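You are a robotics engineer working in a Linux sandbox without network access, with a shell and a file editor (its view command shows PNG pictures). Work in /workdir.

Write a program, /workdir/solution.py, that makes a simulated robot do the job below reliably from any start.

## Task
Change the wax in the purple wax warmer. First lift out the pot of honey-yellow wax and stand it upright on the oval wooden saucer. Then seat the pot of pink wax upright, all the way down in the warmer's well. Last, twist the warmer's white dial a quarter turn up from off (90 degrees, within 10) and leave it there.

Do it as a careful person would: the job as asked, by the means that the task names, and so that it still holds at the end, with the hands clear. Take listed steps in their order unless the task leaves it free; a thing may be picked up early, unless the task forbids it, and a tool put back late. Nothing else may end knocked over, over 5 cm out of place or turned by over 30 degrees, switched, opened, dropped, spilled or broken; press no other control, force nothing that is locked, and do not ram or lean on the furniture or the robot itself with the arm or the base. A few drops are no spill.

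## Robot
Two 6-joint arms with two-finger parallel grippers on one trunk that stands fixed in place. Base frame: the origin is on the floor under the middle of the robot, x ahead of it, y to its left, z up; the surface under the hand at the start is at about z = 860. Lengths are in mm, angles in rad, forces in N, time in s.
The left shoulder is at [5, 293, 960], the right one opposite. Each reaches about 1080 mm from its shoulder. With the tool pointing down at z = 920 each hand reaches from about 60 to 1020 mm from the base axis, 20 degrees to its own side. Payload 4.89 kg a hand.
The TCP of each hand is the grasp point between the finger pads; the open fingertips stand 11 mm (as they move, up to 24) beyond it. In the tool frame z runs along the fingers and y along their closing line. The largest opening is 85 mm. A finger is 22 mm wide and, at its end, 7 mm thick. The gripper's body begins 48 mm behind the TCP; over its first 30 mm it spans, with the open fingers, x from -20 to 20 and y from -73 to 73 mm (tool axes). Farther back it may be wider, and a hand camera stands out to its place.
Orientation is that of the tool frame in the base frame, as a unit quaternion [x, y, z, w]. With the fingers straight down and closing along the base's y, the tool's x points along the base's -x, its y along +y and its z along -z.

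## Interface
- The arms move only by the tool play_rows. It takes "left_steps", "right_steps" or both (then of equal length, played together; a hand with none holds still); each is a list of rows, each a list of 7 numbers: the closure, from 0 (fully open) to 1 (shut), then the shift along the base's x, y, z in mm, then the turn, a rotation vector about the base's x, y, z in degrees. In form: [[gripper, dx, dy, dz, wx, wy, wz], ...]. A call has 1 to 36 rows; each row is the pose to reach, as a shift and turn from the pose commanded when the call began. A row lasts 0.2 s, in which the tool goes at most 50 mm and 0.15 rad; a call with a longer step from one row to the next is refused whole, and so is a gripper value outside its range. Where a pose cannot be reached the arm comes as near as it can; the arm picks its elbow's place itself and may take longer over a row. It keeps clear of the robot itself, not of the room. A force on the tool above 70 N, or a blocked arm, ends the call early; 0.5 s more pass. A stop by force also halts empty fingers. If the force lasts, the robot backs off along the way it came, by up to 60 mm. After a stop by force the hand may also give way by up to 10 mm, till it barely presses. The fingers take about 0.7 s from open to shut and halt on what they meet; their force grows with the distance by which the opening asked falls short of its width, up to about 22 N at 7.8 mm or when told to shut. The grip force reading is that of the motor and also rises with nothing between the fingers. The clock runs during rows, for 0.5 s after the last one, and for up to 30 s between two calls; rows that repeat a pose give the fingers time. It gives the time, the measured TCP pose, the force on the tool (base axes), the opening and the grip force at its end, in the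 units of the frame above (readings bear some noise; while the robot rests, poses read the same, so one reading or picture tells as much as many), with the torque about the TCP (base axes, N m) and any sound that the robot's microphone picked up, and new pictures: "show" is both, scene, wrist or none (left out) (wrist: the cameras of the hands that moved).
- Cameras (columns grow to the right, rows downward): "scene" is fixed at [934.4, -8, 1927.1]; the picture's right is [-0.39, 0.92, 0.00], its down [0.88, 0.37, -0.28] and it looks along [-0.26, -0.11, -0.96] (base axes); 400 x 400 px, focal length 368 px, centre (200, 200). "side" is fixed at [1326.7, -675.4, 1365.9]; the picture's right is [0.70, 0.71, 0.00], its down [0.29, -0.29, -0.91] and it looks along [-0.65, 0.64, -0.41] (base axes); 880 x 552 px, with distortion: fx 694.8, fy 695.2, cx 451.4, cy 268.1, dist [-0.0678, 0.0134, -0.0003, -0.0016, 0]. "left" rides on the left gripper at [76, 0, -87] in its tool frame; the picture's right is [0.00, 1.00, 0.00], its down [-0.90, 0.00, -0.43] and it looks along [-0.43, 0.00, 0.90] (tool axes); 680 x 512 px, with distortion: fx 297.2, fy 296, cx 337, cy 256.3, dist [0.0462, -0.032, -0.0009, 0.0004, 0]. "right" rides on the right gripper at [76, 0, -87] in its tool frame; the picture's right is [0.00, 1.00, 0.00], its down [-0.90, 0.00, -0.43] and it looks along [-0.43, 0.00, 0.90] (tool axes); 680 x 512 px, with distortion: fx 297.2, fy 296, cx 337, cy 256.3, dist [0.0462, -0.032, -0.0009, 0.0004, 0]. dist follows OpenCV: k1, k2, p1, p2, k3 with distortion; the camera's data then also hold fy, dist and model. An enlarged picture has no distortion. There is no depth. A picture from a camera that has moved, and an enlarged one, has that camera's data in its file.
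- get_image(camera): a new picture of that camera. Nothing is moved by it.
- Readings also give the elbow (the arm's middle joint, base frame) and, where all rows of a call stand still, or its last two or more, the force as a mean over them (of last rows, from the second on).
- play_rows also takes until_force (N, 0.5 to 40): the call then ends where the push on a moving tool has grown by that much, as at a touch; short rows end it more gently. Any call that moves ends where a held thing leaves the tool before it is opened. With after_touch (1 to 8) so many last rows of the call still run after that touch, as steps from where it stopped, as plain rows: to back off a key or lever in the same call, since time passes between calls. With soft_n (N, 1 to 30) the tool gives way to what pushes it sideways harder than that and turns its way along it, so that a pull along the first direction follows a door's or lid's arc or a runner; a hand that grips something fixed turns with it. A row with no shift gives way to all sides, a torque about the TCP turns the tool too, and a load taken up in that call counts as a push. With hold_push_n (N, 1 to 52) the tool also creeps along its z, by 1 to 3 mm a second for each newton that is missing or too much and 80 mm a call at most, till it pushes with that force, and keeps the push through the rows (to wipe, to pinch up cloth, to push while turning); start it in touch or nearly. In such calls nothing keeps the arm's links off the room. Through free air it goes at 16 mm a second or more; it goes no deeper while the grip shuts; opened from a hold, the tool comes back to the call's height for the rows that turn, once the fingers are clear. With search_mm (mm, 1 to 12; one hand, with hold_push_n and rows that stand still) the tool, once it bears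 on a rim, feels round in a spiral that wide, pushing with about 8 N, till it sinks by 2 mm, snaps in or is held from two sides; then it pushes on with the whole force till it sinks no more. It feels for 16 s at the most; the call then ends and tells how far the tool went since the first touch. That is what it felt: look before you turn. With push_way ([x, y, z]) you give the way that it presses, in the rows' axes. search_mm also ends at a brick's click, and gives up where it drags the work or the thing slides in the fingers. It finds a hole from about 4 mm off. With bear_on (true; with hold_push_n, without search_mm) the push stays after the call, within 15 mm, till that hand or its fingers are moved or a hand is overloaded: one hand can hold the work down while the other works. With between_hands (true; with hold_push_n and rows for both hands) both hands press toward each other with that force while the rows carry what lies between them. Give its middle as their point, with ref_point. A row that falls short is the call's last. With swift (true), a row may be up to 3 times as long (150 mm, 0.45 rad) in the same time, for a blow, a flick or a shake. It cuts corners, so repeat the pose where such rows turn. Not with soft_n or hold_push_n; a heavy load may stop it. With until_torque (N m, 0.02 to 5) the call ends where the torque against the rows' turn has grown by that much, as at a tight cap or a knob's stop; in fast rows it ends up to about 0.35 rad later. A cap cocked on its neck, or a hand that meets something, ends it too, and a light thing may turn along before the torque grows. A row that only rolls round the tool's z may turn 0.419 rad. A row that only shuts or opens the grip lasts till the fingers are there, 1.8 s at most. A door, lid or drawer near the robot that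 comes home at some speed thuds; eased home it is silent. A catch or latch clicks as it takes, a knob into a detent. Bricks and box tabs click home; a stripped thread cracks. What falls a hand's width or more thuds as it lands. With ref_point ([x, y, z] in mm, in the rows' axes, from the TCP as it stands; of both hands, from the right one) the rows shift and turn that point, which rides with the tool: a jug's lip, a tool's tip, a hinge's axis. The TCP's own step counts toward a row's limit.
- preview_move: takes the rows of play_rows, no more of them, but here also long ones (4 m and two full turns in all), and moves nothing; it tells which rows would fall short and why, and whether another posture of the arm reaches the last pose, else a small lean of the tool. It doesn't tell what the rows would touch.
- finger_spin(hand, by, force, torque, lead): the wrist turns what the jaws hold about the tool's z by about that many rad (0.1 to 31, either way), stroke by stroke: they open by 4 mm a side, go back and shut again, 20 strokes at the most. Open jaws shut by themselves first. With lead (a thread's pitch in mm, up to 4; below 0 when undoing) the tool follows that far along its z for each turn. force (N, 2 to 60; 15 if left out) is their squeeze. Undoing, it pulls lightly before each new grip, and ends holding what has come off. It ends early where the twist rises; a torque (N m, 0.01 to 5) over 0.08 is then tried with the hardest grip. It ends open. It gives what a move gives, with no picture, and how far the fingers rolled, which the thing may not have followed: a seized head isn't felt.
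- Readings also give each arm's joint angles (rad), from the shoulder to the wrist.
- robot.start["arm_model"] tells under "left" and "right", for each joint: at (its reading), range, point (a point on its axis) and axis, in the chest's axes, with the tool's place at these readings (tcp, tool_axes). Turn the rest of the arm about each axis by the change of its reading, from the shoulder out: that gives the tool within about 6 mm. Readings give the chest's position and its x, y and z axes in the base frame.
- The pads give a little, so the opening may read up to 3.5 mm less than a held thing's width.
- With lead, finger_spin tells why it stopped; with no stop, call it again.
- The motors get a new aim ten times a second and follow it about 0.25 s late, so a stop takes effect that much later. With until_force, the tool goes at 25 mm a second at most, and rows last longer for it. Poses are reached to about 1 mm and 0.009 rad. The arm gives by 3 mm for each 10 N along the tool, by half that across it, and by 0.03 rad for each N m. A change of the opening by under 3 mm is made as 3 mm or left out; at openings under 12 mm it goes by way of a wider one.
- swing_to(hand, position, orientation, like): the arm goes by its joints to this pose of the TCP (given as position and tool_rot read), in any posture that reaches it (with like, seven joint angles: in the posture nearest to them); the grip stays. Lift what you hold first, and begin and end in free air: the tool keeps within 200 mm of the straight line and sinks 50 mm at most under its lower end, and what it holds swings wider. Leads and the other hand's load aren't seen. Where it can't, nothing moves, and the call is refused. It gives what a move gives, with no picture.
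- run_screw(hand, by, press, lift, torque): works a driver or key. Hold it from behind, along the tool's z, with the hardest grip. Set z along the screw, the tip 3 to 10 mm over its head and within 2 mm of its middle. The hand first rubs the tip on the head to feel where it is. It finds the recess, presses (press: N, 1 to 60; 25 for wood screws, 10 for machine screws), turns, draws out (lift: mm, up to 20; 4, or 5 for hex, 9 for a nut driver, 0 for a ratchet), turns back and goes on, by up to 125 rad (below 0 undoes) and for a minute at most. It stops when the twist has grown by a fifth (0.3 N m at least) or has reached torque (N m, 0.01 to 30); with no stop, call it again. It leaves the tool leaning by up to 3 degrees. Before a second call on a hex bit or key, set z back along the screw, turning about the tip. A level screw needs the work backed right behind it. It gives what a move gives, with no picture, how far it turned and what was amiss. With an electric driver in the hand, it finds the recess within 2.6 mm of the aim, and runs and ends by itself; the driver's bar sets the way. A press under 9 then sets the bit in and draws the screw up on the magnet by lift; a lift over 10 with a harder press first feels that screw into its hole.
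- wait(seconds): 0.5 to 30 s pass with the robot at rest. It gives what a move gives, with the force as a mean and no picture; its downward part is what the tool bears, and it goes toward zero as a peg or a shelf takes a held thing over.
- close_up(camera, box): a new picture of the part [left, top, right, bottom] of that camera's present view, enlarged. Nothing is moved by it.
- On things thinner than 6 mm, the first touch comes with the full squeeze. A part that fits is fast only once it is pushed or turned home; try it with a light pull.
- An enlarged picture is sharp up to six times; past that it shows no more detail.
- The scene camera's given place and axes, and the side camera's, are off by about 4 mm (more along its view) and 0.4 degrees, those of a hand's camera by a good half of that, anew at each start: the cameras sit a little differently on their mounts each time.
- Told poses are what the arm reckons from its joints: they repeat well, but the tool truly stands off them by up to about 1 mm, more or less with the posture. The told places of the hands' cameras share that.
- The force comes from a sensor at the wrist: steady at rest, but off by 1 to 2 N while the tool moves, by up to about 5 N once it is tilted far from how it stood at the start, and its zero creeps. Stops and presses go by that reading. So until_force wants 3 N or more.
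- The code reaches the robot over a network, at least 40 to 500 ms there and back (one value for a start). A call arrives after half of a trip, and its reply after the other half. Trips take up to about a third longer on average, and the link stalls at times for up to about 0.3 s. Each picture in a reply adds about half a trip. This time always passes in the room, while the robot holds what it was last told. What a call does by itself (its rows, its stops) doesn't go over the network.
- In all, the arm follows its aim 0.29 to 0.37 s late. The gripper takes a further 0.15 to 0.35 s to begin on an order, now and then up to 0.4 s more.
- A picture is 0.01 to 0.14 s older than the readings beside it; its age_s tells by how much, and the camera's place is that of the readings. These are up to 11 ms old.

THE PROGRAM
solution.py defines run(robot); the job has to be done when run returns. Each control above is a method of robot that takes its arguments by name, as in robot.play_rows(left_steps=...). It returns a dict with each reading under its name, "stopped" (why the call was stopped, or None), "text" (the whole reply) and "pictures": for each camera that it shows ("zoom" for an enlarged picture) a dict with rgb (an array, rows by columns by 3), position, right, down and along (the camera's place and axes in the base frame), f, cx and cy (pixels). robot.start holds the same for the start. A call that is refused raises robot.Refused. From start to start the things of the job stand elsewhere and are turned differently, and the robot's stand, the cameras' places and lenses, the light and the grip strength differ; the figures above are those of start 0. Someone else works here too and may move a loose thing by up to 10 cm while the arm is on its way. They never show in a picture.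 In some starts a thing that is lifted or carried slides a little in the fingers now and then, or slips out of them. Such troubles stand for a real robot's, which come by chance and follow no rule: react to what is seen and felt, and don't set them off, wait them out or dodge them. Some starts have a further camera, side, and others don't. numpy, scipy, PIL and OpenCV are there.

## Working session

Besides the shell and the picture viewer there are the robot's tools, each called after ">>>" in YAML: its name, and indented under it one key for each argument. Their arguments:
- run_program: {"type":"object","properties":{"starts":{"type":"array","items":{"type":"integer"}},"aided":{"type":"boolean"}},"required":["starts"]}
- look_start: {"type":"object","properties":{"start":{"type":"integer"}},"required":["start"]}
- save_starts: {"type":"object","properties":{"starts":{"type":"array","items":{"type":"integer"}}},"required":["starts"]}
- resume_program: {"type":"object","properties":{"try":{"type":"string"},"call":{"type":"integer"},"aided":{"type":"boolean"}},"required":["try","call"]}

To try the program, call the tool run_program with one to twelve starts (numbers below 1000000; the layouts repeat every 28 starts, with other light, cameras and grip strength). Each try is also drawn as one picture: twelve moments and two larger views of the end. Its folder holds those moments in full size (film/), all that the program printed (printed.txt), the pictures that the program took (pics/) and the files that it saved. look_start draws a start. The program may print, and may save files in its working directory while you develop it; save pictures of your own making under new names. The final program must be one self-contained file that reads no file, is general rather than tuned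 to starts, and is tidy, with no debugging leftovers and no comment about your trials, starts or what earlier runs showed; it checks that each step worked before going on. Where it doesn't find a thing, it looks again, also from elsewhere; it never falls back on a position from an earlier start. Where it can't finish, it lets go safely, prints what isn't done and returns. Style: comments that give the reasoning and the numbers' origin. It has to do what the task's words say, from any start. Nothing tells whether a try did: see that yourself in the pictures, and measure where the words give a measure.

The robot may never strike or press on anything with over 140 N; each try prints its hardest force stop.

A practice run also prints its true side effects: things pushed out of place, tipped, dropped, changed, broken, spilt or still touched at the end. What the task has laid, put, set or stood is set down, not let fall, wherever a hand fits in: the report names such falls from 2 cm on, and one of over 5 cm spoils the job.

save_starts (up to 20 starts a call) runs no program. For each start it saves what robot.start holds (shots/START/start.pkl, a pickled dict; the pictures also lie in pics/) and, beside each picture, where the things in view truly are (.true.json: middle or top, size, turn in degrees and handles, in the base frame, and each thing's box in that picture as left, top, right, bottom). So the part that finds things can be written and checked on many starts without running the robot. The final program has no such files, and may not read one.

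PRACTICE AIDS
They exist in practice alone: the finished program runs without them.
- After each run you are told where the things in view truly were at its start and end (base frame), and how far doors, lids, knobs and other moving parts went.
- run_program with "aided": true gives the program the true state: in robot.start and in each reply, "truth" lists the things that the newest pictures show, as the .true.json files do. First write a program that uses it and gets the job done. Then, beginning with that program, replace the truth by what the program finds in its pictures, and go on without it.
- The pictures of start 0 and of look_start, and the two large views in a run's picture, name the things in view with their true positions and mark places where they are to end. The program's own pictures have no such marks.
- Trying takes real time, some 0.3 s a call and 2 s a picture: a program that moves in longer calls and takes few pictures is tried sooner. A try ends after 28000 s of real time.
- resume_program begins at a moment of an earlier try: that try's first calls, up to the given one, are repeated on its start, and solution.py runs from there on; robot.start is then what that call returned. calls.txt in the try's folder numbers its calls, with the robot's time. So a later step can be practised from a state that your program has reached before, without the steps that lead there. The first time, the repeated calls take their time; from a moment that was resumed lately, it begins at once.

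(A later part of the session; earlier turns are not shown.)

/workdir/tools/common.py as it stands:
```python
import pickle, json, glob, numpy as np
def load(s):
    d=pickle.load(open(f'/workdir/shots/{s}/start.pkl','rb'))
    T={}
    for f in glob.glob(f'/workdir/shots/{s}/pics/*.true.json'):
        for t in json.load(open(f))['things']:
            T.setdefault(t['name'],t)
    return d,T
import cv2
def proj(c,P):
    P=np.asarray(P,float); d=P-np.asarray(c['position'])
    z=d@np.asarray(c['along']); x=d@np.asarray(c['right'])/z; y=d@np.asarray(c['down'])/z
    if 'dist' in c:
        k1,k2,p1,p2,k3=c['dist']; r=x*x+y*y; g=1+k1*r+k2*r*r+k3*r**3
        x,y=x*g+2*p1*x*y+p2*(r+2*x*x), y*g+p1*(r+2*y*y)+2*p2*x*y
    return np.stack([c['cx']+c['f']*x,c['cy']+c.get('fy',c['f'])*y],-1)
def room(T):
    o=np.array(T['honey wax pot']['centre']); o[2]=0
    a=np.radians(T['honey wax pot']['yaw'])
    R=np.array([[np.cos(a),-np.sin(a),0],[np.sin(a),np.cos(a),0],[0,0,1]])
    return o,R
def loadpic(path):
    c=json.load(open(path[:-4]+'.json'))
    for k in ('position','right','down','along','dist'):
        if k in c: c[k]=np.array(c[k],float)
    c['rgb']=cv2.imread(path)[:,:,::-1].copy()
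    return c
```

View /tmp/a.png

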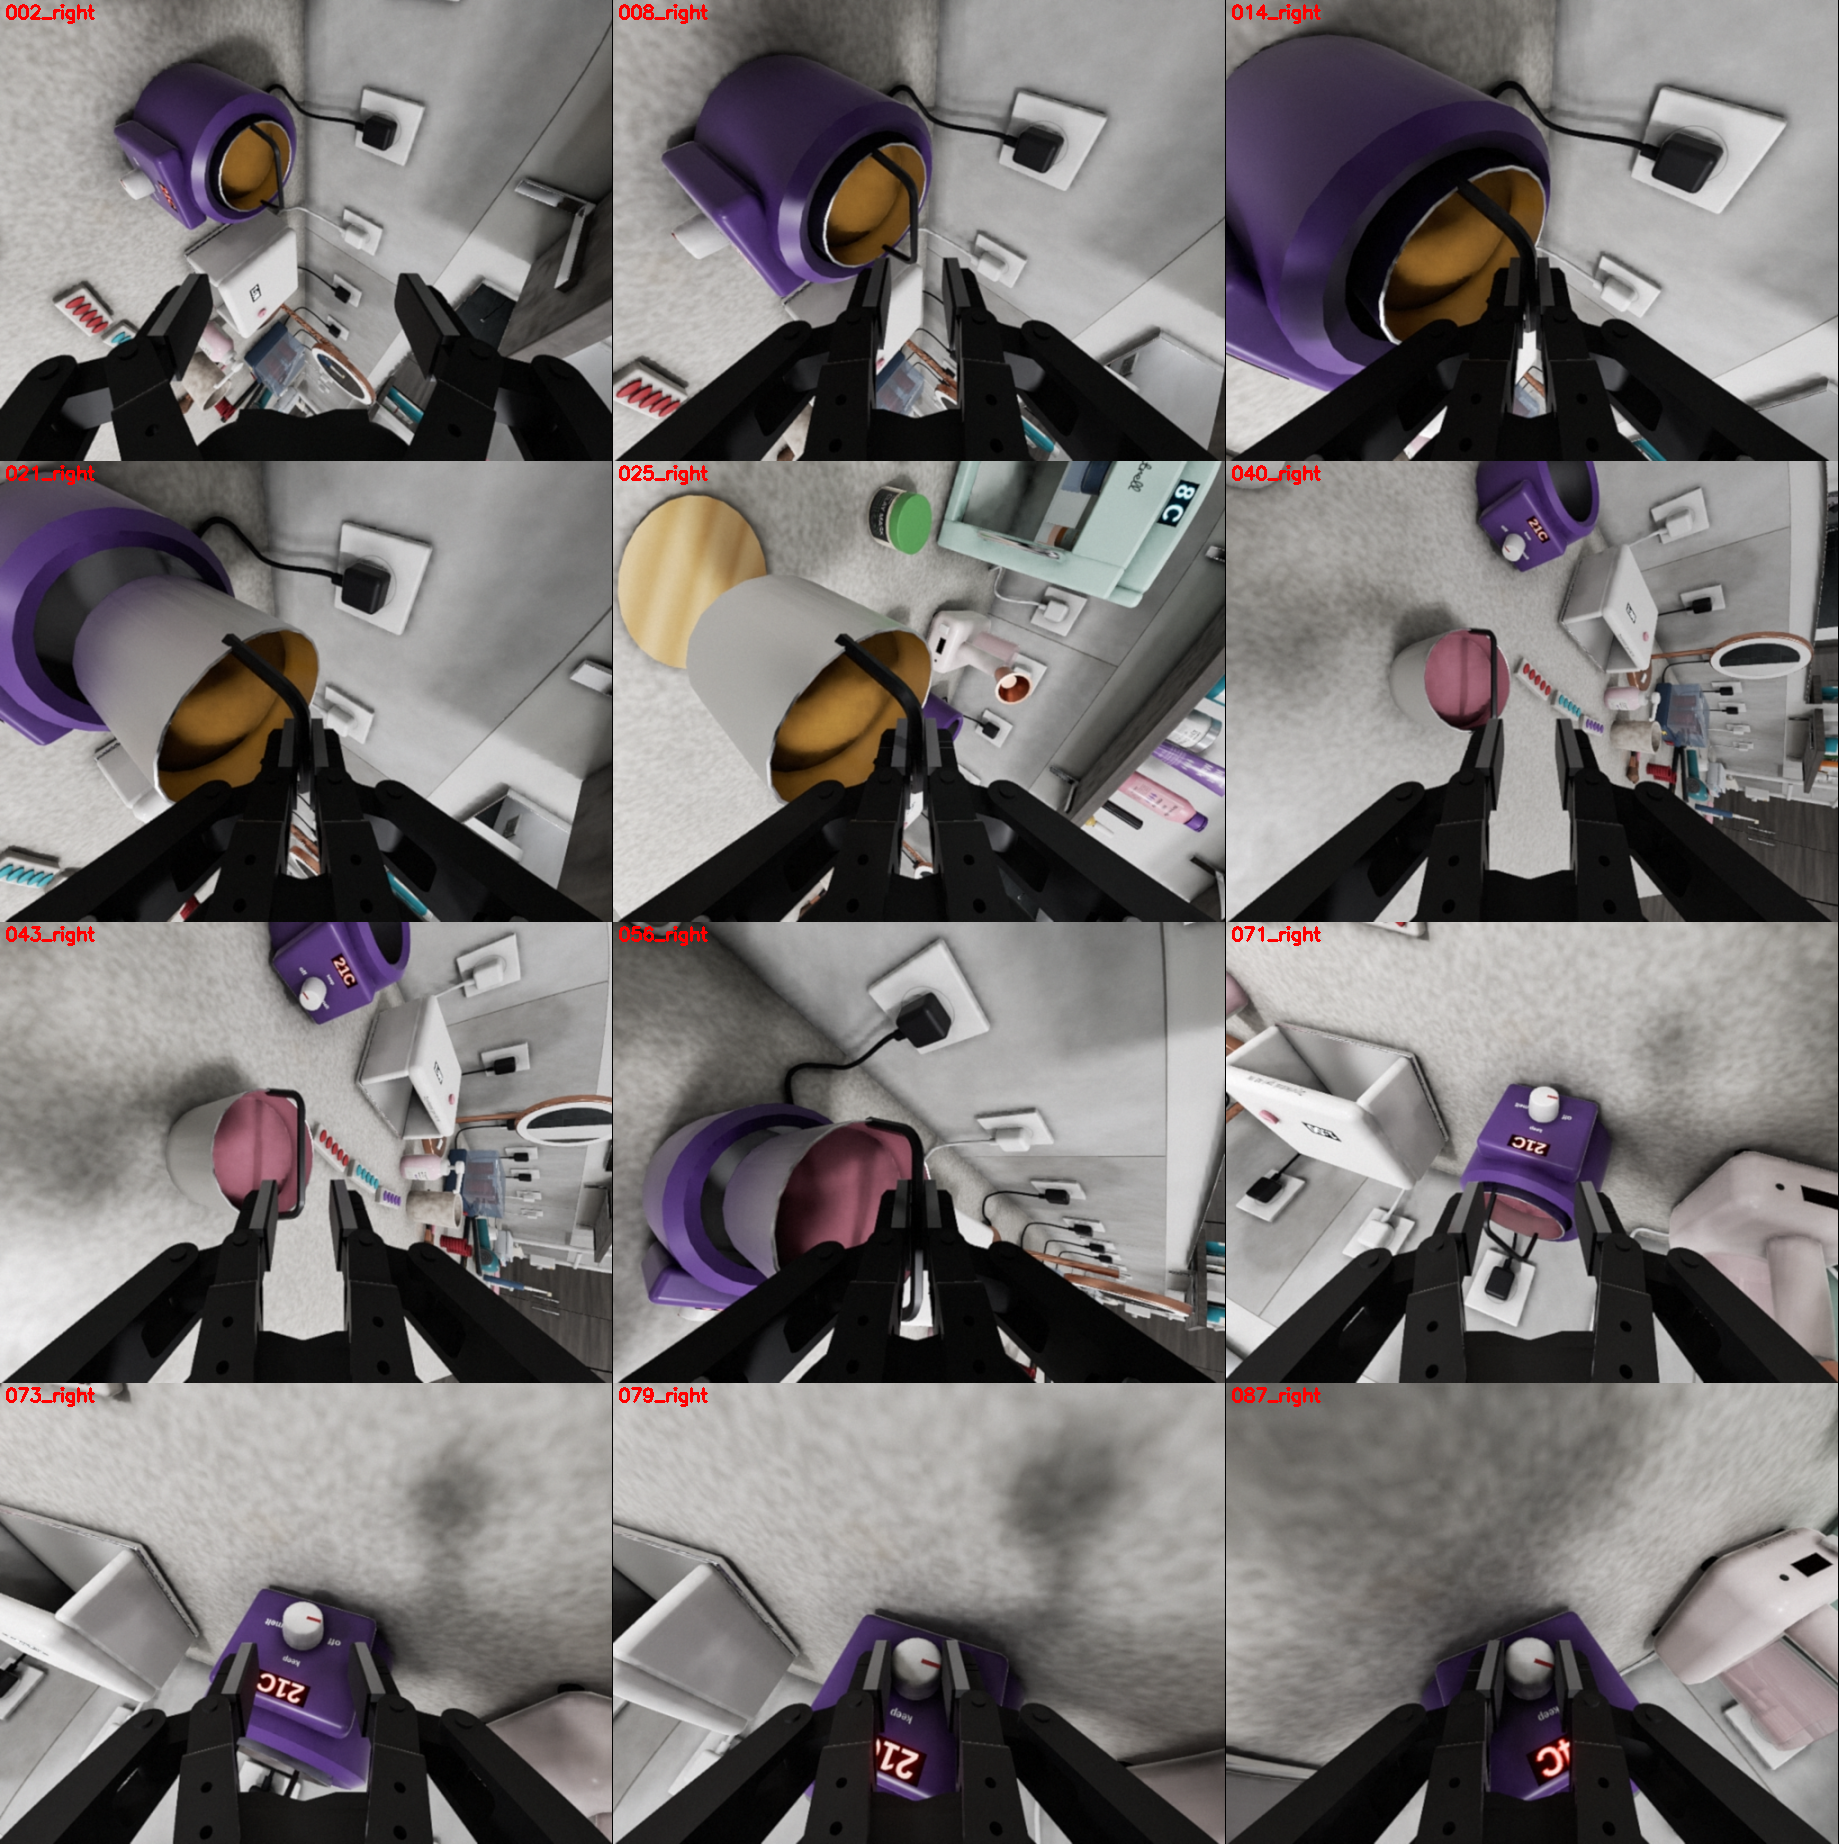

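```bash
cd /workdir/dev; cat > a_geometry.py <<'E'
import itertools

import cv2
import numpy as np
from scipy.spatial.transform import Rotation

UP = np.array([0.0, 0.0, 1.0])
rad = np.radians

COUNTER = 860.0
POT_R, POT_RIM, BAR_H, POT_H = 49.0, 75.0, 106.0, 109.0
WELL_FLOOR = 34.0
WARMER_R, WARMER_TOP = 73.0, 102.0
DIAL_H, PANEL_Y, DIAL_FACE_Y = 38.0, -84.0, -104.0
SAUCER_TOP = 9.0


class Trouble(Exception):
    """A step can't be done; the text says why."""


def unit(v):
    return v / np.linalg.norm(v, axis=-1, keepdims=True)


def heading(angle):
    return np.array([np.cos(angle), np.sin(angle), 0.0])


def bearing(v):
    return np.arctan2(v[1], v[0])


def wrap(angle, period=2 * np.pi):
    return (angle + period / 2) % period - period / 2


def pose(position, y, z):
    """A pose as a 4 x 4 matrix, from its place and its y and z axes."""
    T = np.eye(4)
    T[:3] = np.column_stack([np.cross(y, z), y, z, position])
    return T


def standing(x, y, z, yaw):
    """The pose of an upright thing."""
    return pose([x, y, z], heading(yaw + np.pi / 2), UP)


def place(T, points):
    """Points of the frame T, in the base frame."""
    return np.asarray(points, float) @ T[:3, :3].T + T[:3, 3]


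def shifted(T, shift):
    T = T.copy()
    T[:3, 3] += shift
    return T


def turned(T, axis, angle, point):
    """The pose T turned about a line through point."""
    M = np.eye(4)
    M[:3, :3] = Rotation.from_rotvec(axis * angle).as_matrix()
    M[:3, 3] = point - M[:3, :3] @ point
    return M @ T


def backed(T, distance):
    return shifted(T, -distance * T[:3, 2])


def raised_to(T, height):
    return shifted(T, (height - T[2, 3]) * UP)


def gap(A, B):
    """Distance and angle between two poses."""
    cosine = (np.trace(B[:3, :3] @ A[:3, :3].T) - 1) / 2
    return np.linalg.norm(B[:3, 3] - A[:3, 3]), np.arccos(np.clip(cosine, -1, 1))


def between(A, B, shares):
    """Poses at the given shares of the straight way from A to B."""
    spin = Rotation.from_matrix(B[:3, :3] @ A[:3, :3].T).as_rotvec()
    T = np.tile(np.eye(4), (len(shares), 1, 1))
    T[:, :3, :3] = Rotation.from_rotvec(np.outer(shares, spin)).as_matrix() @ A[:3, :3]
    T[:, :3, 3] = A[:3, 3] + np.outer(shares, B[:3, 3] - A[:3, 3])
    return T


def along(poses, step=30.0, turn_step=0.15):
    """Closely spaced poses on the way through the given ones."""
    way = [poses[0][None]]
    for A, B in zip(poses, poses[1:]):
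        distance, angle = gap(A, B)
        count = int(np.ceil(max(distance / step, angle / turn_step, 1)))
        way.append(between(A, B, np.arange(1, count + 1) / count))
    return np.concatenate(way)


def ring(radius, z, count=24):
    angles = np.arange(count) * 2 * np.pi / count
    return np.column_stack([radius * np.cos(angles), radius * np.sin(angles), np.full(count, float(z))])


def tool_pose(reply, side):
    T = np.eye(4)
    T[:3, :3] = Rotation.from_quat(reply[side + '_tool_rot']).as_matrix()
    T[:3, 3] = reply[side + '_position']
    return T
E
cat > b_arm.py <<'E'


def hand_balls(opening):
    """The gripper as balls (x, y, z, radius) in the tool frame."""
    balls = [(0, 0, z, 42) for z in (-222, -190, -160, -130, -100)]
    balls += [(82, 0, -98, 30), (55, 0, -115, 15), (-48, 0, -115, 22)]
    half = opening / 2
    for s, x in itertools.product((-1, 1), (-7, 7)):
        balls += [(x, s * (half + 4), z, 5) for z in (-8, 6, 19)]
        balls += [(x, s * y, z, r) for y, z, r in
                  ((half + 11, -20, 10), (half + 23, -29, 10), (half / 2 + 42, -48, 10), (58, -70, 12), (25, -60, 20))]
    return np.array(balls, float)


class Arm:
    """Closed-form kinematics of one arm, with elbow and wrist folded the way they are at the start."""

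    WRIST_LINK, TOOL_LENGTH = 100.0, 242.0

    def __init__(self, start, side):
        model = start['arm_model'][side]
        point = np.array(model['point']) + start['chest position']
        normal = np.array(model['axis'][1])
        self.shoulder = point[0]
        self.offset = (point[5] - point[0]) @ normal
        self.upper, self.fore = (np.linalg.norm(np.cross(link, normal))
                                 for link in (point[3] - point[1], point[4] - point[3]))
        self.roll_limit = model['range'][6][1]

    def plane(self, T):
        """For poses T (n, 4, 4): the wrist's centre, the arm plane's normal and the last joint's angle."""
        centre = T[:, :3, 3] - self.TOOL_LENGTH * T[:, :3, 2]
        flat = centre[:, :2] - self.shoulder[:2]
        pan = bearing(flat.T) - np.arcsin(np.clip(self.offset / np.linalg.norm(flat, axis=1), -1, 1))
        normal = np.column_stack([-np.sin(pan), np.cos(pan), 0 * pan])
        roll = np.arctan2(np.sum(normal * T[:, :3, 0], 1), np.sum(normal * T[:, :3, 1], 1))
        return centre, normal, roll

    def posture(self, T, opening):
        """For poses T (n, 4, 4): arm and hand as balls (n, k, 3), their radii, and the spare reach in mm."""
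        centre, normal, roll = self.plane(T)
        out, inward, fingers = np.cross(normal, UP), np.sign(self.offset) * normal, T[:, :3, 2]
        link = unit(np.cross(fingers, normal))
        wrist = centre - self.WRIST_LINK * link - self.offset * normal
        ahead, above = np.sum((wrist - self.shoulder) * out, 1), wrist[:, 2] - self.shoulder[2]
        span = np.hypot(ahead, above)
        lean = np.arctan2(ahead, above) - np.arccos(np.clip(
            (self.upper ** 2 + span ** 2 - self.fore ** 2) / (2 * self.upper * span), -1, 1))
        elbow = self.shoulder + self.upper * (np.sin(lean)[:, None] * out + np.cos(lean)[:, None] * UP)
        spare = np.min([self.upper + self.fore - span, (ahead - 170) / 2,
                        (self.roll_limit - 0.1 - np.abs(roll)) * 100,
                        (0.9 - np.abs(np.sum(fingers * normal, 1))) * 300], axis=0)
        links = [(self.shoulder + 138 * inward, elbow + 138 * inward, 8, 60),
                 (elbow + 138 * inward, elbow + 20 * inward, 3, 60),
                 (elbow + 7 * inward, wrist + 7 * inward, 11, 43),
                 (wrist - 13 * inward, wrist + 134 * inward, 5, 44),
                 (wrist + 134 * inward - 12 * link, centre + 12 * link, 4, 44),
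                 (centre - 15 * fingers, centre, 2, 44)]
        hand = hand_balls(opening)
        balls = [np.linspace(a, b, n, axis=1) for a, b, n, _ in links]
        balls.append(np.einsum('nij,kj->nki', T[:, :3, :3], hand[:, :3]) + T[:, None, :3, 3])
        radii = [np.full(n, float(r)) for _, _, n, r in links] + [hand[:, 3]]
        return np.concatenate(balls, axis=1), np.concatenate(radii), spare

    def sweep(self, A, B):
        """A straight way from A to B on which the last joint turns evenly, so that it stays in its range."""
        roll_a, roll_b = self.plane(np.array([A, B]))[2]
        count = int(np.ceil(max(gap(A, B)[0] / 30, gap(A, B)[1] / 0.12, abs(roll_b - roll_a) / 0.12, 1)))
        shares = np.linspace(0, 1, count + 1)
        fingers = unit(A[:3, 2] + np.outer(shares, B[:3, 2] - A[:3, 2]))
        T = between(A, B, shares)
        T[:, :3, 2] = fingers
        x = unit(np.cross(self.plane(T)[1], fingers))
        roll = (roll_a + shares * (roll_b - roll_a))[:, None]
        T[:, :3, 1] = np.cos(roll) * np.cross(fingers, x) + np.sin(roll) * x
        T[:, :3, 0] = np.cross(T[:, :3, 1], fingers)
        return T


def box_distance(P, box):
    low, high = np.array(box[0::2], float), np.array(box[1::2], float)
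    outside = np.maximum(low - P, P - high)
    return np.linalg.norm(np.maximum(outside, 0), axis=-1) + np.minimum(outside.max(-1), 0)


def can_distance(P, centre, radius, height):
    side, above = np.linalg.norm(P[..., :2] - centre[:2], axis=-1) - radius, P[..., 2] - centre[2] - height
    return np.hypot(np.maximum(side, 0), np.maximum(above, 0)) + np.minimum(np.maximum(side, above), 0)


FITTINGS = {
    'fridge': (-575, -365, -165, 115, 0, 275),
    'steamer': (-280, -160, -115, 90, 0, 225),
    'nail lamp': (125, 335, -85, 85, 0, 105),
    'mirror and bottles': (380, 900, -230, 180, 0, 340),
    'shelf': (-590, 140, 20, 180, 380, 640),
    'wall': (-2000, 2000, 130, 900, -860, 2000),
    'cup': (-256, -184, -246, -174, 0, 87),
    'jar': (-410, -350, -260, -200, 0, 50),
    'nail strips': (75, 410, -245, -185, 0, 18),
}
COUNTER_BOX = (-610, 900, -550, 180, -860, 0)
PANEL_BOX = (-42, 42, PANEL_Y, -60, 0, 90)
WELL_KNOWN = 15.0


class Room:
    """Where the things are, and how much room a pose of the working arm leaves."""

    def __init__(self, things, arm, idle_balls):
        self.things = things
        self.frame = things['warmer'].copy()
        self.arm = arm
        self.idle_balls = idle_balls

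    def distance(self, P, taking=None):
        """How far the points P are from everything; taking names a pot that the fingers may reach into."""
        inverse = np.linalg.inv(self.frame)
        Q = place(inverse, P)
        distances = [box_distance(Q, box) for box in FITTINGS.values()]
        warmer = self.things['warmer']
        near = [box_distance(Q, COUNTER_BOX), can_distance(P, warmer[:3, 3], WARMER_R, WARMER_TOP),
                box_distance(place(np.linalg.inv(warmer), P), PANEL_BOX)]
        for name in ('honey', 'pink'):
            foot = self.things[name][:3, 3]
            if name == taking:
                beside = np.linalg.norm(P[..., :2] - foot[:2], axis=-1) - POT_R
                near.append(np.hypot(beside, np.maximum(P[..., 2] - foot[2] - POT_RIM, 0)))
            else:
                distances.append(can_distance(P, foot, POT_R + 3, POT_H))
        return np.minimum(np.min(distances, axis=0), np.min(near, axis=0) + WELL_KNOWN)

    def margin(self, poses, opening, taking=None):
        """The least clearance or spare reach at each of the tool poses, in mm."""
        balls, radii, spare = self.arm.posture(np.asarray(poses), opening)
        clear = (self.distance(balls, taking) - radii).min(1)
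        others, other_radii = self.idle_balls
        large = radii >= 30
        apart = np.linalg.norm(balls[:, large, None] - others, axis=-1) - radii[large, None] - other_radii
        return np.min([clear, spare + 5, apart.min((1, 2)) - 15], axis=0)
E
cat > t_plan0.py <<'E'
import sys; sys.path.insert(0,'../tools')
from common import load
exec(open('a_geometry.py').read()+open('b_arm.py').read())
d,T=load(0)
a=Arm(d,'right'); A=tool_pose(d,'right')
z=unit(np.array([1,.3,-.7])); y=unit(np.cross(heading(-.8),z))
B=pose([900,-150,1100],y,z)
W=a.sweep(A,B); print(gap(W[0],A),gap(W[-1],B),[round(gap(p,q)[1],3) for p,q in zip(W,W[1:])])
E
python3 t_plan0.py
```

```text
(np.float64(0.0), np.float64(0.004308593534942494)) (np.float64(0.0), np.float64(2.384528670554759)) [np.float64(0.102), np.float64(0.103), np.float64(0.104), np.float64(0.106), np.float64(0.107), np.float64(0.108), np.float64(0.109), np.float64(0.11), np.float64(0.11), np.float64(0.11), np.float64(0.11), np.float64(0.108), np.float64(0.107), np.float64(0.105), np.float64(0.103), np.float64(0.101)]
```

```bash
cd /workdir/dev; sed -i 's/np.cross(fingers, x) + np.sin(roll) \* x/np.cross(fingers, x) - np.sin(roll) * x/' b_arm.py; python3 t_plan0.py | cut -c1-150
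cat > c_plan.py <<'E'


BAIL_OPENING, DIAL_OPENING = 26.0, 46.0
CARRY_FOOT = COUNTER + 133.0
ENOUGH = 28.0


def bail_grasp(pot, pitch, azimuth, flip):
    """The tool pose with the middle of the pot's bar between the pads."""
    fingers = np.cos(pitch) * heading(azimuth) - np.sin(pitch) * UP
    closing = flip * unit(np.cross(pot[:3, 0], fingers))
    return pose(place(pot, [0, 0, BAR_H]) + 2 * fingers, closing, fingers)


def viewpoint(grasp):
    """From where the hand's camera sees a whole pot past the fingers."""
    return shifted(backed(grasp, 115), 25 * UP - 25 * grasp[:3, 0])


def carry_way(room, start, end, load):
    """Tool poses that take a pot (load: its pose in the tool frame) from start to end, and their margin."""
    foot = np.vstack([ring(POT_R + 3, z, 12) for z in (0, POT_RIM)])
    front = place(room.things['warmer'], [0, -190, 0])
    best = None
    for via in (None, front):
        corners = [start, end]
        if via is not None:
            share = np.linalg.norm((via - start[:3, 3])[:2])
            share /= share + np.linalg.norm((via - end[:3, 3])[:2])
            middle = between(start, end, [share])[0]
            middle[:2, 3] = via[:2]
            corners.insert(1, middle)
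        way = along(corners, 40, 0.25)
        pot = np.array([place(T @ load, foot) for T in way])
        margin = min(room.margin(way, 6, taking=room.carried).min(), room.distance(pot).min() + 10)
        if best is None or margin > best[0] + 2:
            best = margin, corners
        if margin >= ENOUGH:
            break
    return best


def plan_transfer(room, name, goal):
    """The grasp (pitch, azimuth, flip) and the turn on the way that leave the most room from pick to release."""
    pot = room.things[name]
    outward = bearing(pot[:3, 3] - room.arm.shoulder)
    picks = []
    for pitch, swing, flip in itertools.product(rad([35, 38, 42, 48, 56]), rad(np.arange(-90, 91, 7.5)), (1, -1)):
        azimuth = outward + swing
        across = abs(np.sin(azimuth - bearing(pot[:3, 0])))
        if across < 0.45:
            continue
        grasp = bail_grasp(pot, pitch, azimuth, flip)
        lifted = shifted(grasp, (CARRY_FOOT - pot[2, 3]) * UP)
        margin = room.margin([viewpoint(grasp), backed(grasp, 60), backed(grasp, 30), grasp, lifted],
                             BAIL_OPENING, taking=name).min()
        liking = 4 * across - 8 * abs(pitch - rad(42)) - abs(swing) + 4 * grasp[2, 0]
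        picks.append((min(margin, ENOUGH) + liking, margin, liking, (pitch, azimuth, flip), grasp, lifted))
    picks.sort(key=lambda pick: -pick[0])
    best = (-np.inf, -np.inf, None, None)
    for bound, margin, liking, style, grasp, lifted in picks:
        if bound <= best[0]:
            break
        found = plan_set_down(room, name, lifted, np.linalg.inv(grasp) @ pot, goal, best[0] - liking)
        if found:
            score, put_margin, spin = found
            score = min(score, margin - SPIN_COST * abs(spin)) + liking
            if score > best[0]:
                best = (score, min(margin, put_margin), style, spin)
    return best[1:]


SPIN_COST = 1.5


def plan_set_down(room, name, lifted, load, goal, to_beat=-np.inf):
    """The turn about the vertical with which a lifted pot is best brought to the point goal."""
    home, best = room.things[name], None
    try:
        for spin in rad(sorted(np.arange(-135, 136, 15), key=abs)):
            cost = SPIN_COST * abs(spin)
            if ENOUGH - cost <= to_beat:
                break
            down = turned(lifted, UP, spin, lifted[:3, 3])
            down = shifted(down, goal - (down @ load)[:3, 3])
            over = raised_to(down, lifted[2, 3])
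            room.things[name] = down @ load
            margin = room.margin([over, down, backed(down, 30), backed(down, 60), viewpoint(down)],
                                 BAIL_OPENING, taking=name).min()
            if min(margin, ENOUGH) - cost <= to_beat:
                continue
            room.things[name] = shifted(home, -1000 * UP)
            room.carried = name
            margin = min(margin, carry_way(room, lifted, over, load)[0])
            if min(margin, ENOUGH) - cost > to_beat:
                to_beat = min(margin, ENOUGH) - cost
                best = to_beat, margin, spin
    finally:
        room.things[name] = home
    return best


def dial_grasp(warmer, lean, roll):
    """The tool pose that holds the dial from the front and above: lean is the fingers' angle to the dial's
    axis, roll the hand's angle about that axis."""
    right, axis = warmer[:3, 0], warmer[:3, 1]
    fingers = np.cos(lean) * axis - np.sin(lean) * UP
    near_edge = np.cos(lean) * UP + np.sin(lean) * axis
    anchor = place(warmer, [0, PANEL_Y - 4, DIAL_H - 5])
    return turned(pose(anchor - 23 * fingers - 11 * near_edge, -right, fingers), axis, roll, place(warmer, [0, 0, DIAL_H]))


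def plan_stroke(room, angle):
    """Margin, lean and first roll of the roomiest stroke that turns the dial by angle."""
    warmer, best = room.things['warmer'], (-np.inf,)
    for lean, middle in itertools.product(rad(np.arange(40, 66, 5)), rad(np.arange(-40, 41, 5))):
        poses = [dial_grasp(warmer, lean, middle + share * angle) for share in (-0.5, -0.25, 0, 0.25, 0.5)]
        poses += [backed(T, 45) for T in poses[::2]]
        margin = room.margin(poses, DIAL_OPENING, taking='dial').min()
        best = max(best, (min(margin, ENOUGH) - 6 * abs(lean - rad(55)) - 3 * abs(middle), margin, lean, middle - angle / 2))
    return best[1:]


def route(room, start, end, opening):
    """A free way for the empty hand: straight if there is room, else by way of higher poses nearer the robot."""
    back = -room.frame[:3, 1]
    need = min(ENOUGH - 8, room.margin([start, end], opening).min() - 3)
    best = (-np.inf, None)
    for rise, retreat in sorted(itertools.product((0, 60, 130, 220), (0, 80, 170)), key=sum):
        level = (min(start[2, 3], end[2, 3]) + rise) if rise else 0
        corners = [shifted(raised_to(T, max(T[2, 3], level)), retreat * back) for T in (start, end)]
        way = np.concatenate([along([start, corners[0]])[:-1], room.arm.sweep(*corners), along([corners[1], end])[1:]])
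        margin = room.margin(way, opening).min()
        if margin > best[0]:
            best = margin, way
        if margin >= need:
            break
    return best
E
python3 - <<'E'
s=open('/workdir/dev/b_arm.py').read()
s=s.replace("""        near = [box_distance(Q, COUNTER_BOX), can_distance(P, warmer[:3, 3], WARMER_R, WARMER_TOP),
                box_distance(place(np.linalg.inv(warmer), P), PANEL_BOX)]
""","""        near = [box_distance(Q, COUNTER_BOX), can_distance(P, warmer[:3, 3], WARMER_R, WARMER_TOP)]
        if taking != 'dial':
            near.append(box_distance(place(np.linalg.inv(warmer), P), PANEL_BOX))
""")
open('/workdir/dev/b_arm.py','w').write(s)
E
cat > t_plan.py <<'E'
import sys,time; sys.path.insert(0,'../tools')
from common import load
exec(open('a_geometry.py').read()+open('b_arm.py').read()+open('c_plan.py').read())
def truth_things(T):
    f=lambda n,z:standing(*T[n]['centre'][:2],z,rad(T[n]['yaw']))
    return dict(warmer=f('honey wax pot',860),honey=f('honey wax pot',894),pink=f('rose wax pot',860),saucer=f('soap saucer',860))
for s in range(28):
    d,T=load(s); th=truth_things(T); t0=time.time()
    side,other=('left','right') if s==10 else ('right','left')
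    b,r,_=Arm(d,other).posture(tool_pose(d,other)[None],85)
    room=Room(th,Arm(d,side),(b[0][r>=10],r[r>=10]))
    cur=tool_pose(d,side); out='%2d'%s
    for name,goal in (('honey',th['saucer'][:3,3]+9*UP),('pink',th['warmer'][:3,3]+34*UP)):
        m,st,spin=plan_transfer(room,name,goal)
        G=bail_grasp(th[name],*st)
        rm,way=route(room,cur,viewpoint(G),85 if name=='honey' else 26)
        out+=' | m%3.0f p%2.0f az%4.0f d%3.0f xz%5.2f spin%4.0f rt%3.0f/%d'%(m,np.degrees(st[0]),np.degrees(st[1]),abs(np.degrees(wrap(st[1]-bearing(th[name][:3,0]),np.pi))),G[2,0],np.degrees(spin),rm,len(way))
        D=turned(G,UP,spin,th[name][:3,3]); D=shifted(D,goal-th[name][:3,3]); cur=viewpoint(D)
        th[name]=standing(*goal,bearing(th[name][:3,0])+spin)
    for a in (46,31):
        m,lean,roll=plan_stroke(room,rad(a)); out+=' | m%3.0f lean%3.0f roll%4.0f'%(m,np.degrees(lean),np.degrees(roll))
    rm,way=route(room,cur,backed(dial_grasp(th['warmer'],lean,roll),70),46)
    print(out,'rt%3.0f/%d %.1fs'%(rm,len(way),time.time()-t0))
E
python3 t_plan.py
```

```text
(np.float64(0.0), np.float64(0.0)) (np.float64(0.0), np.float64(2.1073424255447017e-08)) [np.float64(0.082), np.float64(0.085), np.float64(0.086), np.
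 0 | m 20 p42 az  10 d 55 xz 0.31 spin -15 rt 44/22 | m 20 p42 az   8 d 63 xz 0.24 spin   0 rt 37/31 | m 28 lean 60 roll -23 | m 29 lean 55 roll -16 rt 48/30 3.4s
 1 | m 21 p42 az  54 d 81 xz 0.08 spin  15 rt 66/20 | m 22 p38 az  24 d 33 xz 0.54 spin   0 rt 46/20 | m 28 lean 60 roll -23 | m 29 lean 55 roll -16 rt 30/27 3.7s
 2 | m 19 p35 az  15 d 60 xz 0.26 spin -30 rt 35/22 | m 17 p35 az -24 d 54 xz-0.31 spin  45 rt 37/15 | m 26 lean 55 roll -23 | m 29 lean 55 roll -16 rt 36/10 2.3s
 3 | m 20 p42 az  14 d 59 xz 0.28 spin   0 rt 50/23 | m 22 p42 az  11 d 28 xz 0.58 spin  30 rt 52/42 | m 22 lean 65 roll -23 | m 27 lean 65 roll -10 rt 31/26 1.3s
 4 | m 19 p35 az  15 d 60 xz 0.26 spin -30 rt 35/23 | m 19 p35 az  19 d 80 xz 0.09 spin   0 rt 25/15 | m 26 lean 55 roll -23 | m 29 lean 55 roll -16 rt 40/13 4.1s
 5 | m 20 p42 az  18 d 63 xz 0.24 spin   0 rt 56/23 | m 20 p42 az  17 d 66 xz 0.21 spin   0 rt 34/12 | m 27 lean 65 roll -28 | m 31 lean 60 roll -16 rt 35/15 3.0s
 6 | m 20 p42 az  18 d 63 xz 0.24 spin   0 rt 56/23 | m 22 p35 az  13 d 32 xz 0.55 spin   0 rt 24/11 | m 28 lean 60 roll -23 | m 28 lean 55 roll -16 rt 28/18 2.1s
 7 | m 20 p42 az  18 d 63 xz 0.24 spin   0 rt 56/23 | m 20 p42 az  15 d 60 xz 0.27 spin   0 rt 43/35 | m 26 lean 60 roll -18 | m 29 lean 55 roll -16 rt 28/26 1.7s
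 8 | m 19 p35 az  15 d 60 xz 0.26 spin -45 rt 35/22 | m 19 p35 az  20 d 72 xz 0.15 spin   0 rt 48/17 | m 26 lean 55 roll -23 | m 29 lean 55 roll -16 rt 39/14 3.8s
 9 | m 20 p42 az  16 d 61 xz 0.26 spin   0 rt 54/23 | m 21 p42 az  -2 d 88 xz 0.02 spin  15 rt 35/12 | m 29 lean 65 roll -23 | m 31 lean 60 roll -16 rt 35/12 2.8s
10 | m 21 p42 az  95 d 85 xz 0.05 spin  30 rt 45/16 | m 21 p42 az  27 d 87 xz 0.02 spin  75 rt 20/29 | m 10 lean 40 roll -13 | m 19 lean 45 roll   4 rt 43/15 3.7s
11 | m 20 p42 az  18 d 63 xz 0.24 spin   0 rt 54/23 | m 21 p42 az  29 d 88 xz 0.02 spin   0 rt 50/13 | m 27 lean 60 roll -23 | m 31 lean 60 roll -16 rt 38/14 3.9s
12 | m 21 p42 az  54 d 81 xz 0.08 spin   0 rt 66/21 | m 22 p38 az   8 d 30 xz 0.57 spin  15 rt 22/30 | m 28 lean 60 roll -23 | m 29 lean 55 roll -16 rt 40/20 2.7s
13 | m 21 p42 az  54 d 81 xz 0.08 spin   0 rt 66/20 | m 21 p42 az  70 d 83 xz-0.06 spin -15 rt 29/18 | m 28 lean 60 roll -23 | m 29 lean 55 roll -16 rt 38/17 2.8s
14 | m 20 p42 az  18 d 63 xz 0.24 spin   0 rt 55/23 | m 21 p42 az  28 d 84 xz 0.06 spin   0 rt 43/13 | m 27 lean 60 roll -23 | m 31 lean 60 roll -16 rt 37/14 3.2s
15 | m 21 p38 az  51 d 84 xz 0.05 spin   0 rt 52/22 | m 21 p42 az   7 d 84 xz 0.06 spin   0 rt 23/27 | m 28 lean 60 roll -23 | m 29 lean 55 roll -16 rt 22/12 4.1s
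16 | m 20 p42 az  18 d 63 xz 0.24 spin   0 rt 56/23 | m 22 p35 az   6 d 29 xz 0.59 spin  15 rt 27/38 | m 28 lean 60 roll -23 | m 29 lean 55 roll -16 rt 22/28 3.4s
17 | m 21 p42 az  44 d 89 xz-0.01 spin   0 rt 47/23 | m 22 p42 az  -0 d 28 xz 0.59 spin  15 rt 49/27 | m 28 lean 60 roll -23 | m 29 lean 55 roll -16 rt 37/19 1.9s
18 | m 20 p42 az   9 d 54 xz 0.33 spin -30 rt 41/22 | m 22 p38 az -13 d 30 xz 0.57 spin  45 rt 20/30 | m 28 lean 60 roll -23 | m 29 lean 55 roll -16 rt 42/27 4.2s
19 | m 21 p42 az  54 d 81 xz 0.08 spin  30 rt 66/20 | m 22 p42 az  -8 d 27 xz 0.59 spin  60 rt 31/29 | m 28 lean 60 roll -23 | m 29 lean 55 roll -16 rt 39/25 3.8s
20 | m 20 p42 az  16 d 61 xz 0.26 spin   0 rt 53/23 | m 22 p35 az  30 d 30 xz 0.57 spin   0 rt 25/10 | m 29 lean 65 roll -23 | m 30 lean 60 roll -16 rt 34/20 1.5s
21 | m 20 p42 az  16 d 61 xz 0.26 spin   0 rt 54/23 | m 22 p38 az   4 d 28 xz 0.60 spin  30 rt 40/45 | m 28 lean 60 roll -23 | m 31 lean 60 roll -16 rt 39/27 2.7s
22 | m 19 p35 az  15 d 60 xz 0.26 spin -45 rt 35/23 | m 19 p35 az -71 d 72 xz-0.15 spin  90 rt  8/18 | m 26 lean 55 roll -23 | m 29 lean 55 roll -16 rt 40/11 2.7s
23 | m 20 p42 az  18 d 63 xz 0.24 spin   0 rt 43/23 | m 21 p42 az  22 d 89 xz 0.01 spin   0 rt 32/16 | m 28 lean 60 roll -23 | m 29 lean 55 roll -16 rt 39/13 3.6s
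24 | m 21 p42 az  33 d 78 xz 0.11 spin   0 rt 66/23 | m 22 p42 az  -2 d 28 xz 0.58 spin  15 rt 25/12 | m 28 lean 60 roll -23 | m 29 lean 55 roll -16 rt 37/19 2.1s
25 | m 20 p42 az  10 d 55 xz 0.32 spin -15 rt 42/22 | m 21 p42 az -12 d 33 xz 0.54 spin  45 rt 32/36 | m 28 lean 60 roll -23 | m 29 lean 55 roll -16 rt 41/26 3.9s
26 | m 19 p35 az  15 d 60 xz 0.26 spin -30 rt 35/22 | m 19 p35 az -29 d 30 xz 0.57 spin  45 rt 28/38 | m 26 lean 55 roll -23 | m 29 lean 55 roll -16 rt 20/30 2.9s
27 | m 20 p42 az   9 d 54 xz 0.33 spin -15 rt 42/22 | m 21 p42 az  26 d 85 xz 0.05 spin   0 rt 18/16 | m 28 lean 60 roll -23 | m 29 lean 55 roll -16 rt 39/14 3.9s
```

```bash
cd /workdir/dev; python3 - <<'E'
s=open('/workdir/dev/b_arm.py').read()
s=s.replace("""        near = [box_distance(Q, COUNTER_BOX), can_distance(P, warmer[:3, 3], WARMER_R, WARMER_TOP)]
""","""        near = [box_distance(Q, COUNTER_BOX), can_distance(P, warmer[:3, 3], WARMER_R, WARMER_TOP, POT_R)]
""")
s=s.replace("""def can_distance(P, centre, radius, height):
    side, above = np.linalg.norm(P[..., :2] - centre[:2], axis=-1) - radius, P[..., 2] - centre[2] - height
""","""def can_distance(P, foot, radius, height, bore=-np.inf):
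    out = np.linalg.norm(P[..., :2] - foot[:2], axis=-1)
    side, above = np.maximum(out - radius, bore - out), P[..., 2] - foot[2] - height
""")
s=s.replace("""                beside = np.linalg.norm(P[..., :2] - foot[:2], axis=-1) - POT_R
                near.append(np.hypot(beside, np.maximum(P[..., 2] - foot[2] - POT_RIM, 0)))
""","""                near.append(can_distance(P, foot, POT_R, POT_RIM, POT_R - 2))
""")
open('/workdir/dev/b_arm.py','w').write(s)
E
sed -i 's/^CARRY_FOOT = COUNTER + 133.0/CARRY_FOOT = COUNTER + 128.0/; s/^ENOUGH = 28.0/ENOUGH = 24.0/; s/liking = 4 \* across - 8/liking = 8 * across - 8/; s/ + 4 \* grasp\[2, 0\]/ + 2 * grasp[2, 0]/' c_plan.py; python3 t_plan.py | cut -c1-100 | sed -n '1,12p;23p'
cat > x_job2.py <<'E'


class Hand:
    def __init__(self, robot, side):
        self.robot, self.side = robot, side
        self.opening = 85.0
        self.note(robot.start)

    def note(self, reply):
        self.reply = reply
        self.T = tool_pose(reply, self.side)
        self.width = reply[self.side + '_width']
        self.force = np.array(reply[self.side + '_force'])
        return reply['stopped']

    def play(self, poses, **options):
        rows = [[1 - self.opening / 85, *(T[:3, 3] - self.T[:3, 3]),
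                 *Rotation.from_matrix(T[:3, :3] @ self.T[:3, :3].T).as_rotvec(degrees=True)] for T in poses]
        stopped = self.note(self.robot.play_rows(**{self.side + '_steps': np.round(rows, 3).tolist()}, **options))
        r=self.reply
        print('  t %.1f n%d pos %s err %.1f %.3f w %.1f F %s %s' % (r['time_s'], len(rows), self.T[:3,3], *gap(self.T, poses[-1]), self.width, self.force, r['stopped'] or ''))
        extra=[l for l in r['text'].split('\n') if not l.startswith(('left','right','time_s','chest','stopped'))]
        if extra: print('   EXTRA', extra)
        return stopped

    def follow(self, way, step=35.0, turn_step=0.12, **options):
        way = [self.T, *way]
        gaps = np.array([gap(A, B) for A, B in zip(way, way[1:])])
        clock = np.r_[0, np.cumsum(np.maximum(gaps[:, 0] / step, gaps[:, 1] / turn_step) + 1e-6)]
        count = int(np.ceil(clock[-1])) + 2
        pace = np.minimum(np.minimum(np.arange(1, count + 1), np.arange(count, 0, -1)) / 3, 1)
        ticks = np.interp(np.cumsum(pace) / pace.sum() * clock[-1], clock, np.arange(len(way)))
        rows = [between(way[k], way[k + 1], [tick - k])[0] for tick in ticks for k in [min(int(tick), len(way) - 2)]]
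        for part in np.array_split(np.array(rows), np.ceil(len(rows) / 35)):
            stopped = self.play(part, **options)
            if stopped:
                return stopped

    def grip(self, opening):
        self.opening = opening
        return self.play([self.T] * 3)


def run(robot):
    NAMES={'honey wax pot':'honey','rose wax pot':'pink','soap saucer':'saucer','wax warmer':'warmer'}
    tr={t['name']:t for t in robot.start['truth']}
    f=lambda n,z:standing(*tr[n]['centre'][:2],z,rad(tr[n]['yaw']))
    th=dict(warmer=f('honey wax pot',860),honey=f('honey wax pot',894),pink=f('rose wax pot',860),saucer=f('soap saucer',860))
    side,other=('left','right') if th['warmer'][1,3]>200 else ('right','left')
    b,r,_=Arm(robot.start,other).posture(tool_pose(robot.start,other)[None],85)
    room=Room(th,Arm(robot.start,side),(b[0][r>=10],r[r>=10]))
    h=Hand(robot,side)
    import json
    log=[]; last={}
    def absorb(tag,r):
        log.append(dict(tag=tag,truth=r['truth'],T=h.T.tolist(),w=h.width))
        json.dump(log,open('log.json','w'))
        o=tag
        for t in r['truth']:
            n=NAMES.get(t['name'])
            if n:
                key=(t['centre'],t['yaw'],t['tilt'])
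                if last.get(n)!=key: o+=' %s %s y%.0f t%.0f'%(n,*key)
                last[n]=key
                if n=='warmer': th[n]=shifted(standing(*t['centre'][:2],860,rad(t['yaw'])),4.6*heading(rad(t['yaw']+90)))
                else: th[n]=standing(*t['centre'][:2],860 if n=='saucer' else t['centre'][2]-54.5,rad(t['yaw']))
            if t['name']=='wax warmer dial': o+=' dial %s'%t['now']
        print(o)
    def look(tag): absorb(tag,robot.get_image(camera=side))
    def zoom(tag,P,half):
        c=robot.start['pictures']['scene']; d=P-c['position']
        z=d@c['along']; u=c['cx']+c['f']*(d@c['right'])/z; v=c['cy']+c['f']*(d@c['down'])/z
        k=int(half*c['f']/z); u=int(np.clip(u,k,400-k)); v=int(np.clip(v,k,400-k))
        absorb(tag,robot.close_up(camera='scene',box=[u-k,v-k,u+k,v+k]))
    for n in ('warmer','pink','saucer'): zoom('zoom '+n,th[n][:3,3]+50*UP,130)
    def travel(T):
        m,way=route(room,h.T,T,h.opening); print('route',round(m)); h.follow(way[1:])
    for name,base,lift in (('honey','saucer',9),('pink','warmer',34)):
        goal=lambda: th[base][:3,3]+lift*UP
        for k in range(3):
            was=th[name].copy()
            m,style,spin=plan_transfer(room,name,goal()); print('plan',round(m),np.degrees(style[:2]).round(),style[2],round(np.degrees(spin)))
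            travel(viewpoint(bail_grasp(th[name],*style))); look(name+' view')
            if gap(was,th[name])[0]<15: break
            print('EVENT moved',name)
        h.opening=BAIL_OPENING
        G=bail_grasp(th[name],*style); was=th[name].copy()
        h.follow([backed(G,60)]); look(name+' pre')
        if gap(was,th[name])[0]>5: print('EVENT moved late',name); return
        h.follow([G],step=6,until_force=5); h.grip(0); look(name+' shut')
        load=np.linalg.inv(h.T)@th[name]
        def held(tag):
            look(name+' '+tag)
            now=np.linalg.inv(h.T)@th[name]
            d=(np.linalg.inv(load)@now)[:3,3]
            if np.linalg.norm(d)>3.5 or h.width<3: print('EVENT slid',tag,d.round(1),'tool',(now-load)[:3,3].round(1),h.width)
            if h.width<3:
                robot.wait(seconds=1); look('lost'); absorb('lost',robot.get_image(camera='scene')); return False
            return True
        h.follow([shifted(h.T,12*UP)],step=6)
        if not held('up'): return
        h.follow([shifted(h.T,(CARRY_FOOT-th[name][2,3])*UP)],step=20)
        if not held('lifted'): return
        over=turned(h.T,UP,spin,h.T[:3,3]); over=raised_to(shifted(over,goal()-(over@load)[:3,3]),h.T[2,3])
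        home=th[name]; th[name]=shifted(home,-1000*UP); room.carried=name
        m,corners=carry_way(room,h.T,over,load); th[name]=home
        was=th[base].copy()
        h.follow(corners[1:],step=25)
        if not held('over'): return
        if gap(was,th[base])[0]>5: print('EVENT moved',base)
        if name=='honey':
            h.follow([shifted(h.T,np.r_[(goal()-th[name][:3,3])[:2],0])])
            h.follow([shifted(h.T,goal()-th[name][:3,3]+22*UP)],step=20)
        else:
            h.follow([shifted(h.T,goal()-th[name][:3,3]+80*UP)],step=10)
        if not held('low'): return
        h.follow([shifted(h.T,np.r_[(goal()-th[name][:3,3])[:2],0])],step=10)
        h.follow([shifted(h.T,goal()-th[name][:3,3]-8*UP)],step=3.5,until_force=4)
        if not held('down'): return
        h.grip(BAIL_OPENING); D=h.T.copy()
        h.follow([backed(D,60)],step=15); h.follow([viewpoint(D)]); look(name+' released')
    for k in range(2):
        m,lean,roll=plan_stroke(room,rad(45)); print('stroke',round(m),np.degrees([lean,roll]).round())
        h.opening=DIAL_OPENING
        G=dial_grasp(th['warmer'],lean,roll)
        if k==0: travel(backed(G,90)); look('dial far')
        h.follow([backed(G,35)]); look('dial pre')
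        G=dial_grasp(th['warmer'],lean,roll)
        h.follow([G],step=5,until_force=4); h.grip(0); look('dial shut')
        c=place(th['warmer'],[0,0,DIAL_H])
        h.follow([turned(h.T,th['warmer'][:3,1],rad(a),c) for a in np.arange(5,46,5)],turn_step=0.07); look('dial turned')
        h.grip(DIAL_OPENING); h.follow([backed(h.T,35)],step=10); look('dial open')
    h.follow([backed(h.T,100)]); look('end')
E
cat a_geometry.py b_arm.py c_plan.py x_job2.py > ../solution.py
```

```text
 0 | m 25 p42 az  25 d 70 xz 0.18 spin -30 rt 65/23 | m 24 p42 az   8 d 63 xz 0.24 spin   0 rt 39/29
 1 | m 27 p42 az  54 d 81 xz 0.08 spin  15 rt 66/20 | m 25 p42 az  -6 d 63 xz 0.24 spin  15 rt 42/22
 2 | m 20 p35 az  15 d 60 xz 0.26 spin -30 rt 35/22 | m 17 p35 az -24 d 54 xz-0.31 spin  45 rt 37/15
 3 | m 27 p42 az  29 d 74 xz 0.14 spin   0 rt 65/23 | m 25 p42 az   4 d 35 xz 0.51 spin  30 rt 46/44
 4 | m 20 p35 az  15 d 60 xz 0.26 spin -30 rt 35/23 | m 20 p35 az  19 d 80 xz 0.09 spin   0 rt 25/15
 5 | m 27 p42 az  25 d 70 xz 0.18 spin   0 rt 65/23 | m 27 p42 az  25 d 74 xz 0.14 spin   0 rt 36/12
 6 | m 26 p42 az  25 d 70 xz 0.18 spin   0 rt 65/23 | m 24 p38 az  66 d 85 xz-0.04 spin -30 rt 26/27
 7 | m 27 p42 az  25 d 70 xz 0.18 spin   0 rt 62/23 | m 25 p42 az  22 d 53 xz 0.34 spin   0 rt 40/36
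 8 | m 20 p35 az  15 d 60 xz 0.26 spin -45 rt 35/22 | m 20 p35 az  20 d 72 xz 0.15 spin   0 rt 48/17
 9 | m 24 p42 az  24 d 69 xz 0.19 spin   0 rt 65/23 | m 27 p42 az  -2 d 88 xz 0.02 spin  15 rt 24/13
10 | m 27 p42 az 103 d 77 xz 0.11 spin  30 rt 37/17 | m 27 p42 az  42 d 72 xz 0.15 spin  60 rt 33/19
11 | m 27 p42 az  25 d 70 xz 0.18 spin   0 rt 54/23 | m 27 p42 az  22 d 81 xz 0.08 spin   0 rt 41/13
22 | m 20 p35 az  15 d 60 xz 0.26 spin -45 rt 35/23 | m 20 p35 az -71 d 72 xz-0.15 spin  90 rt  8/18
```

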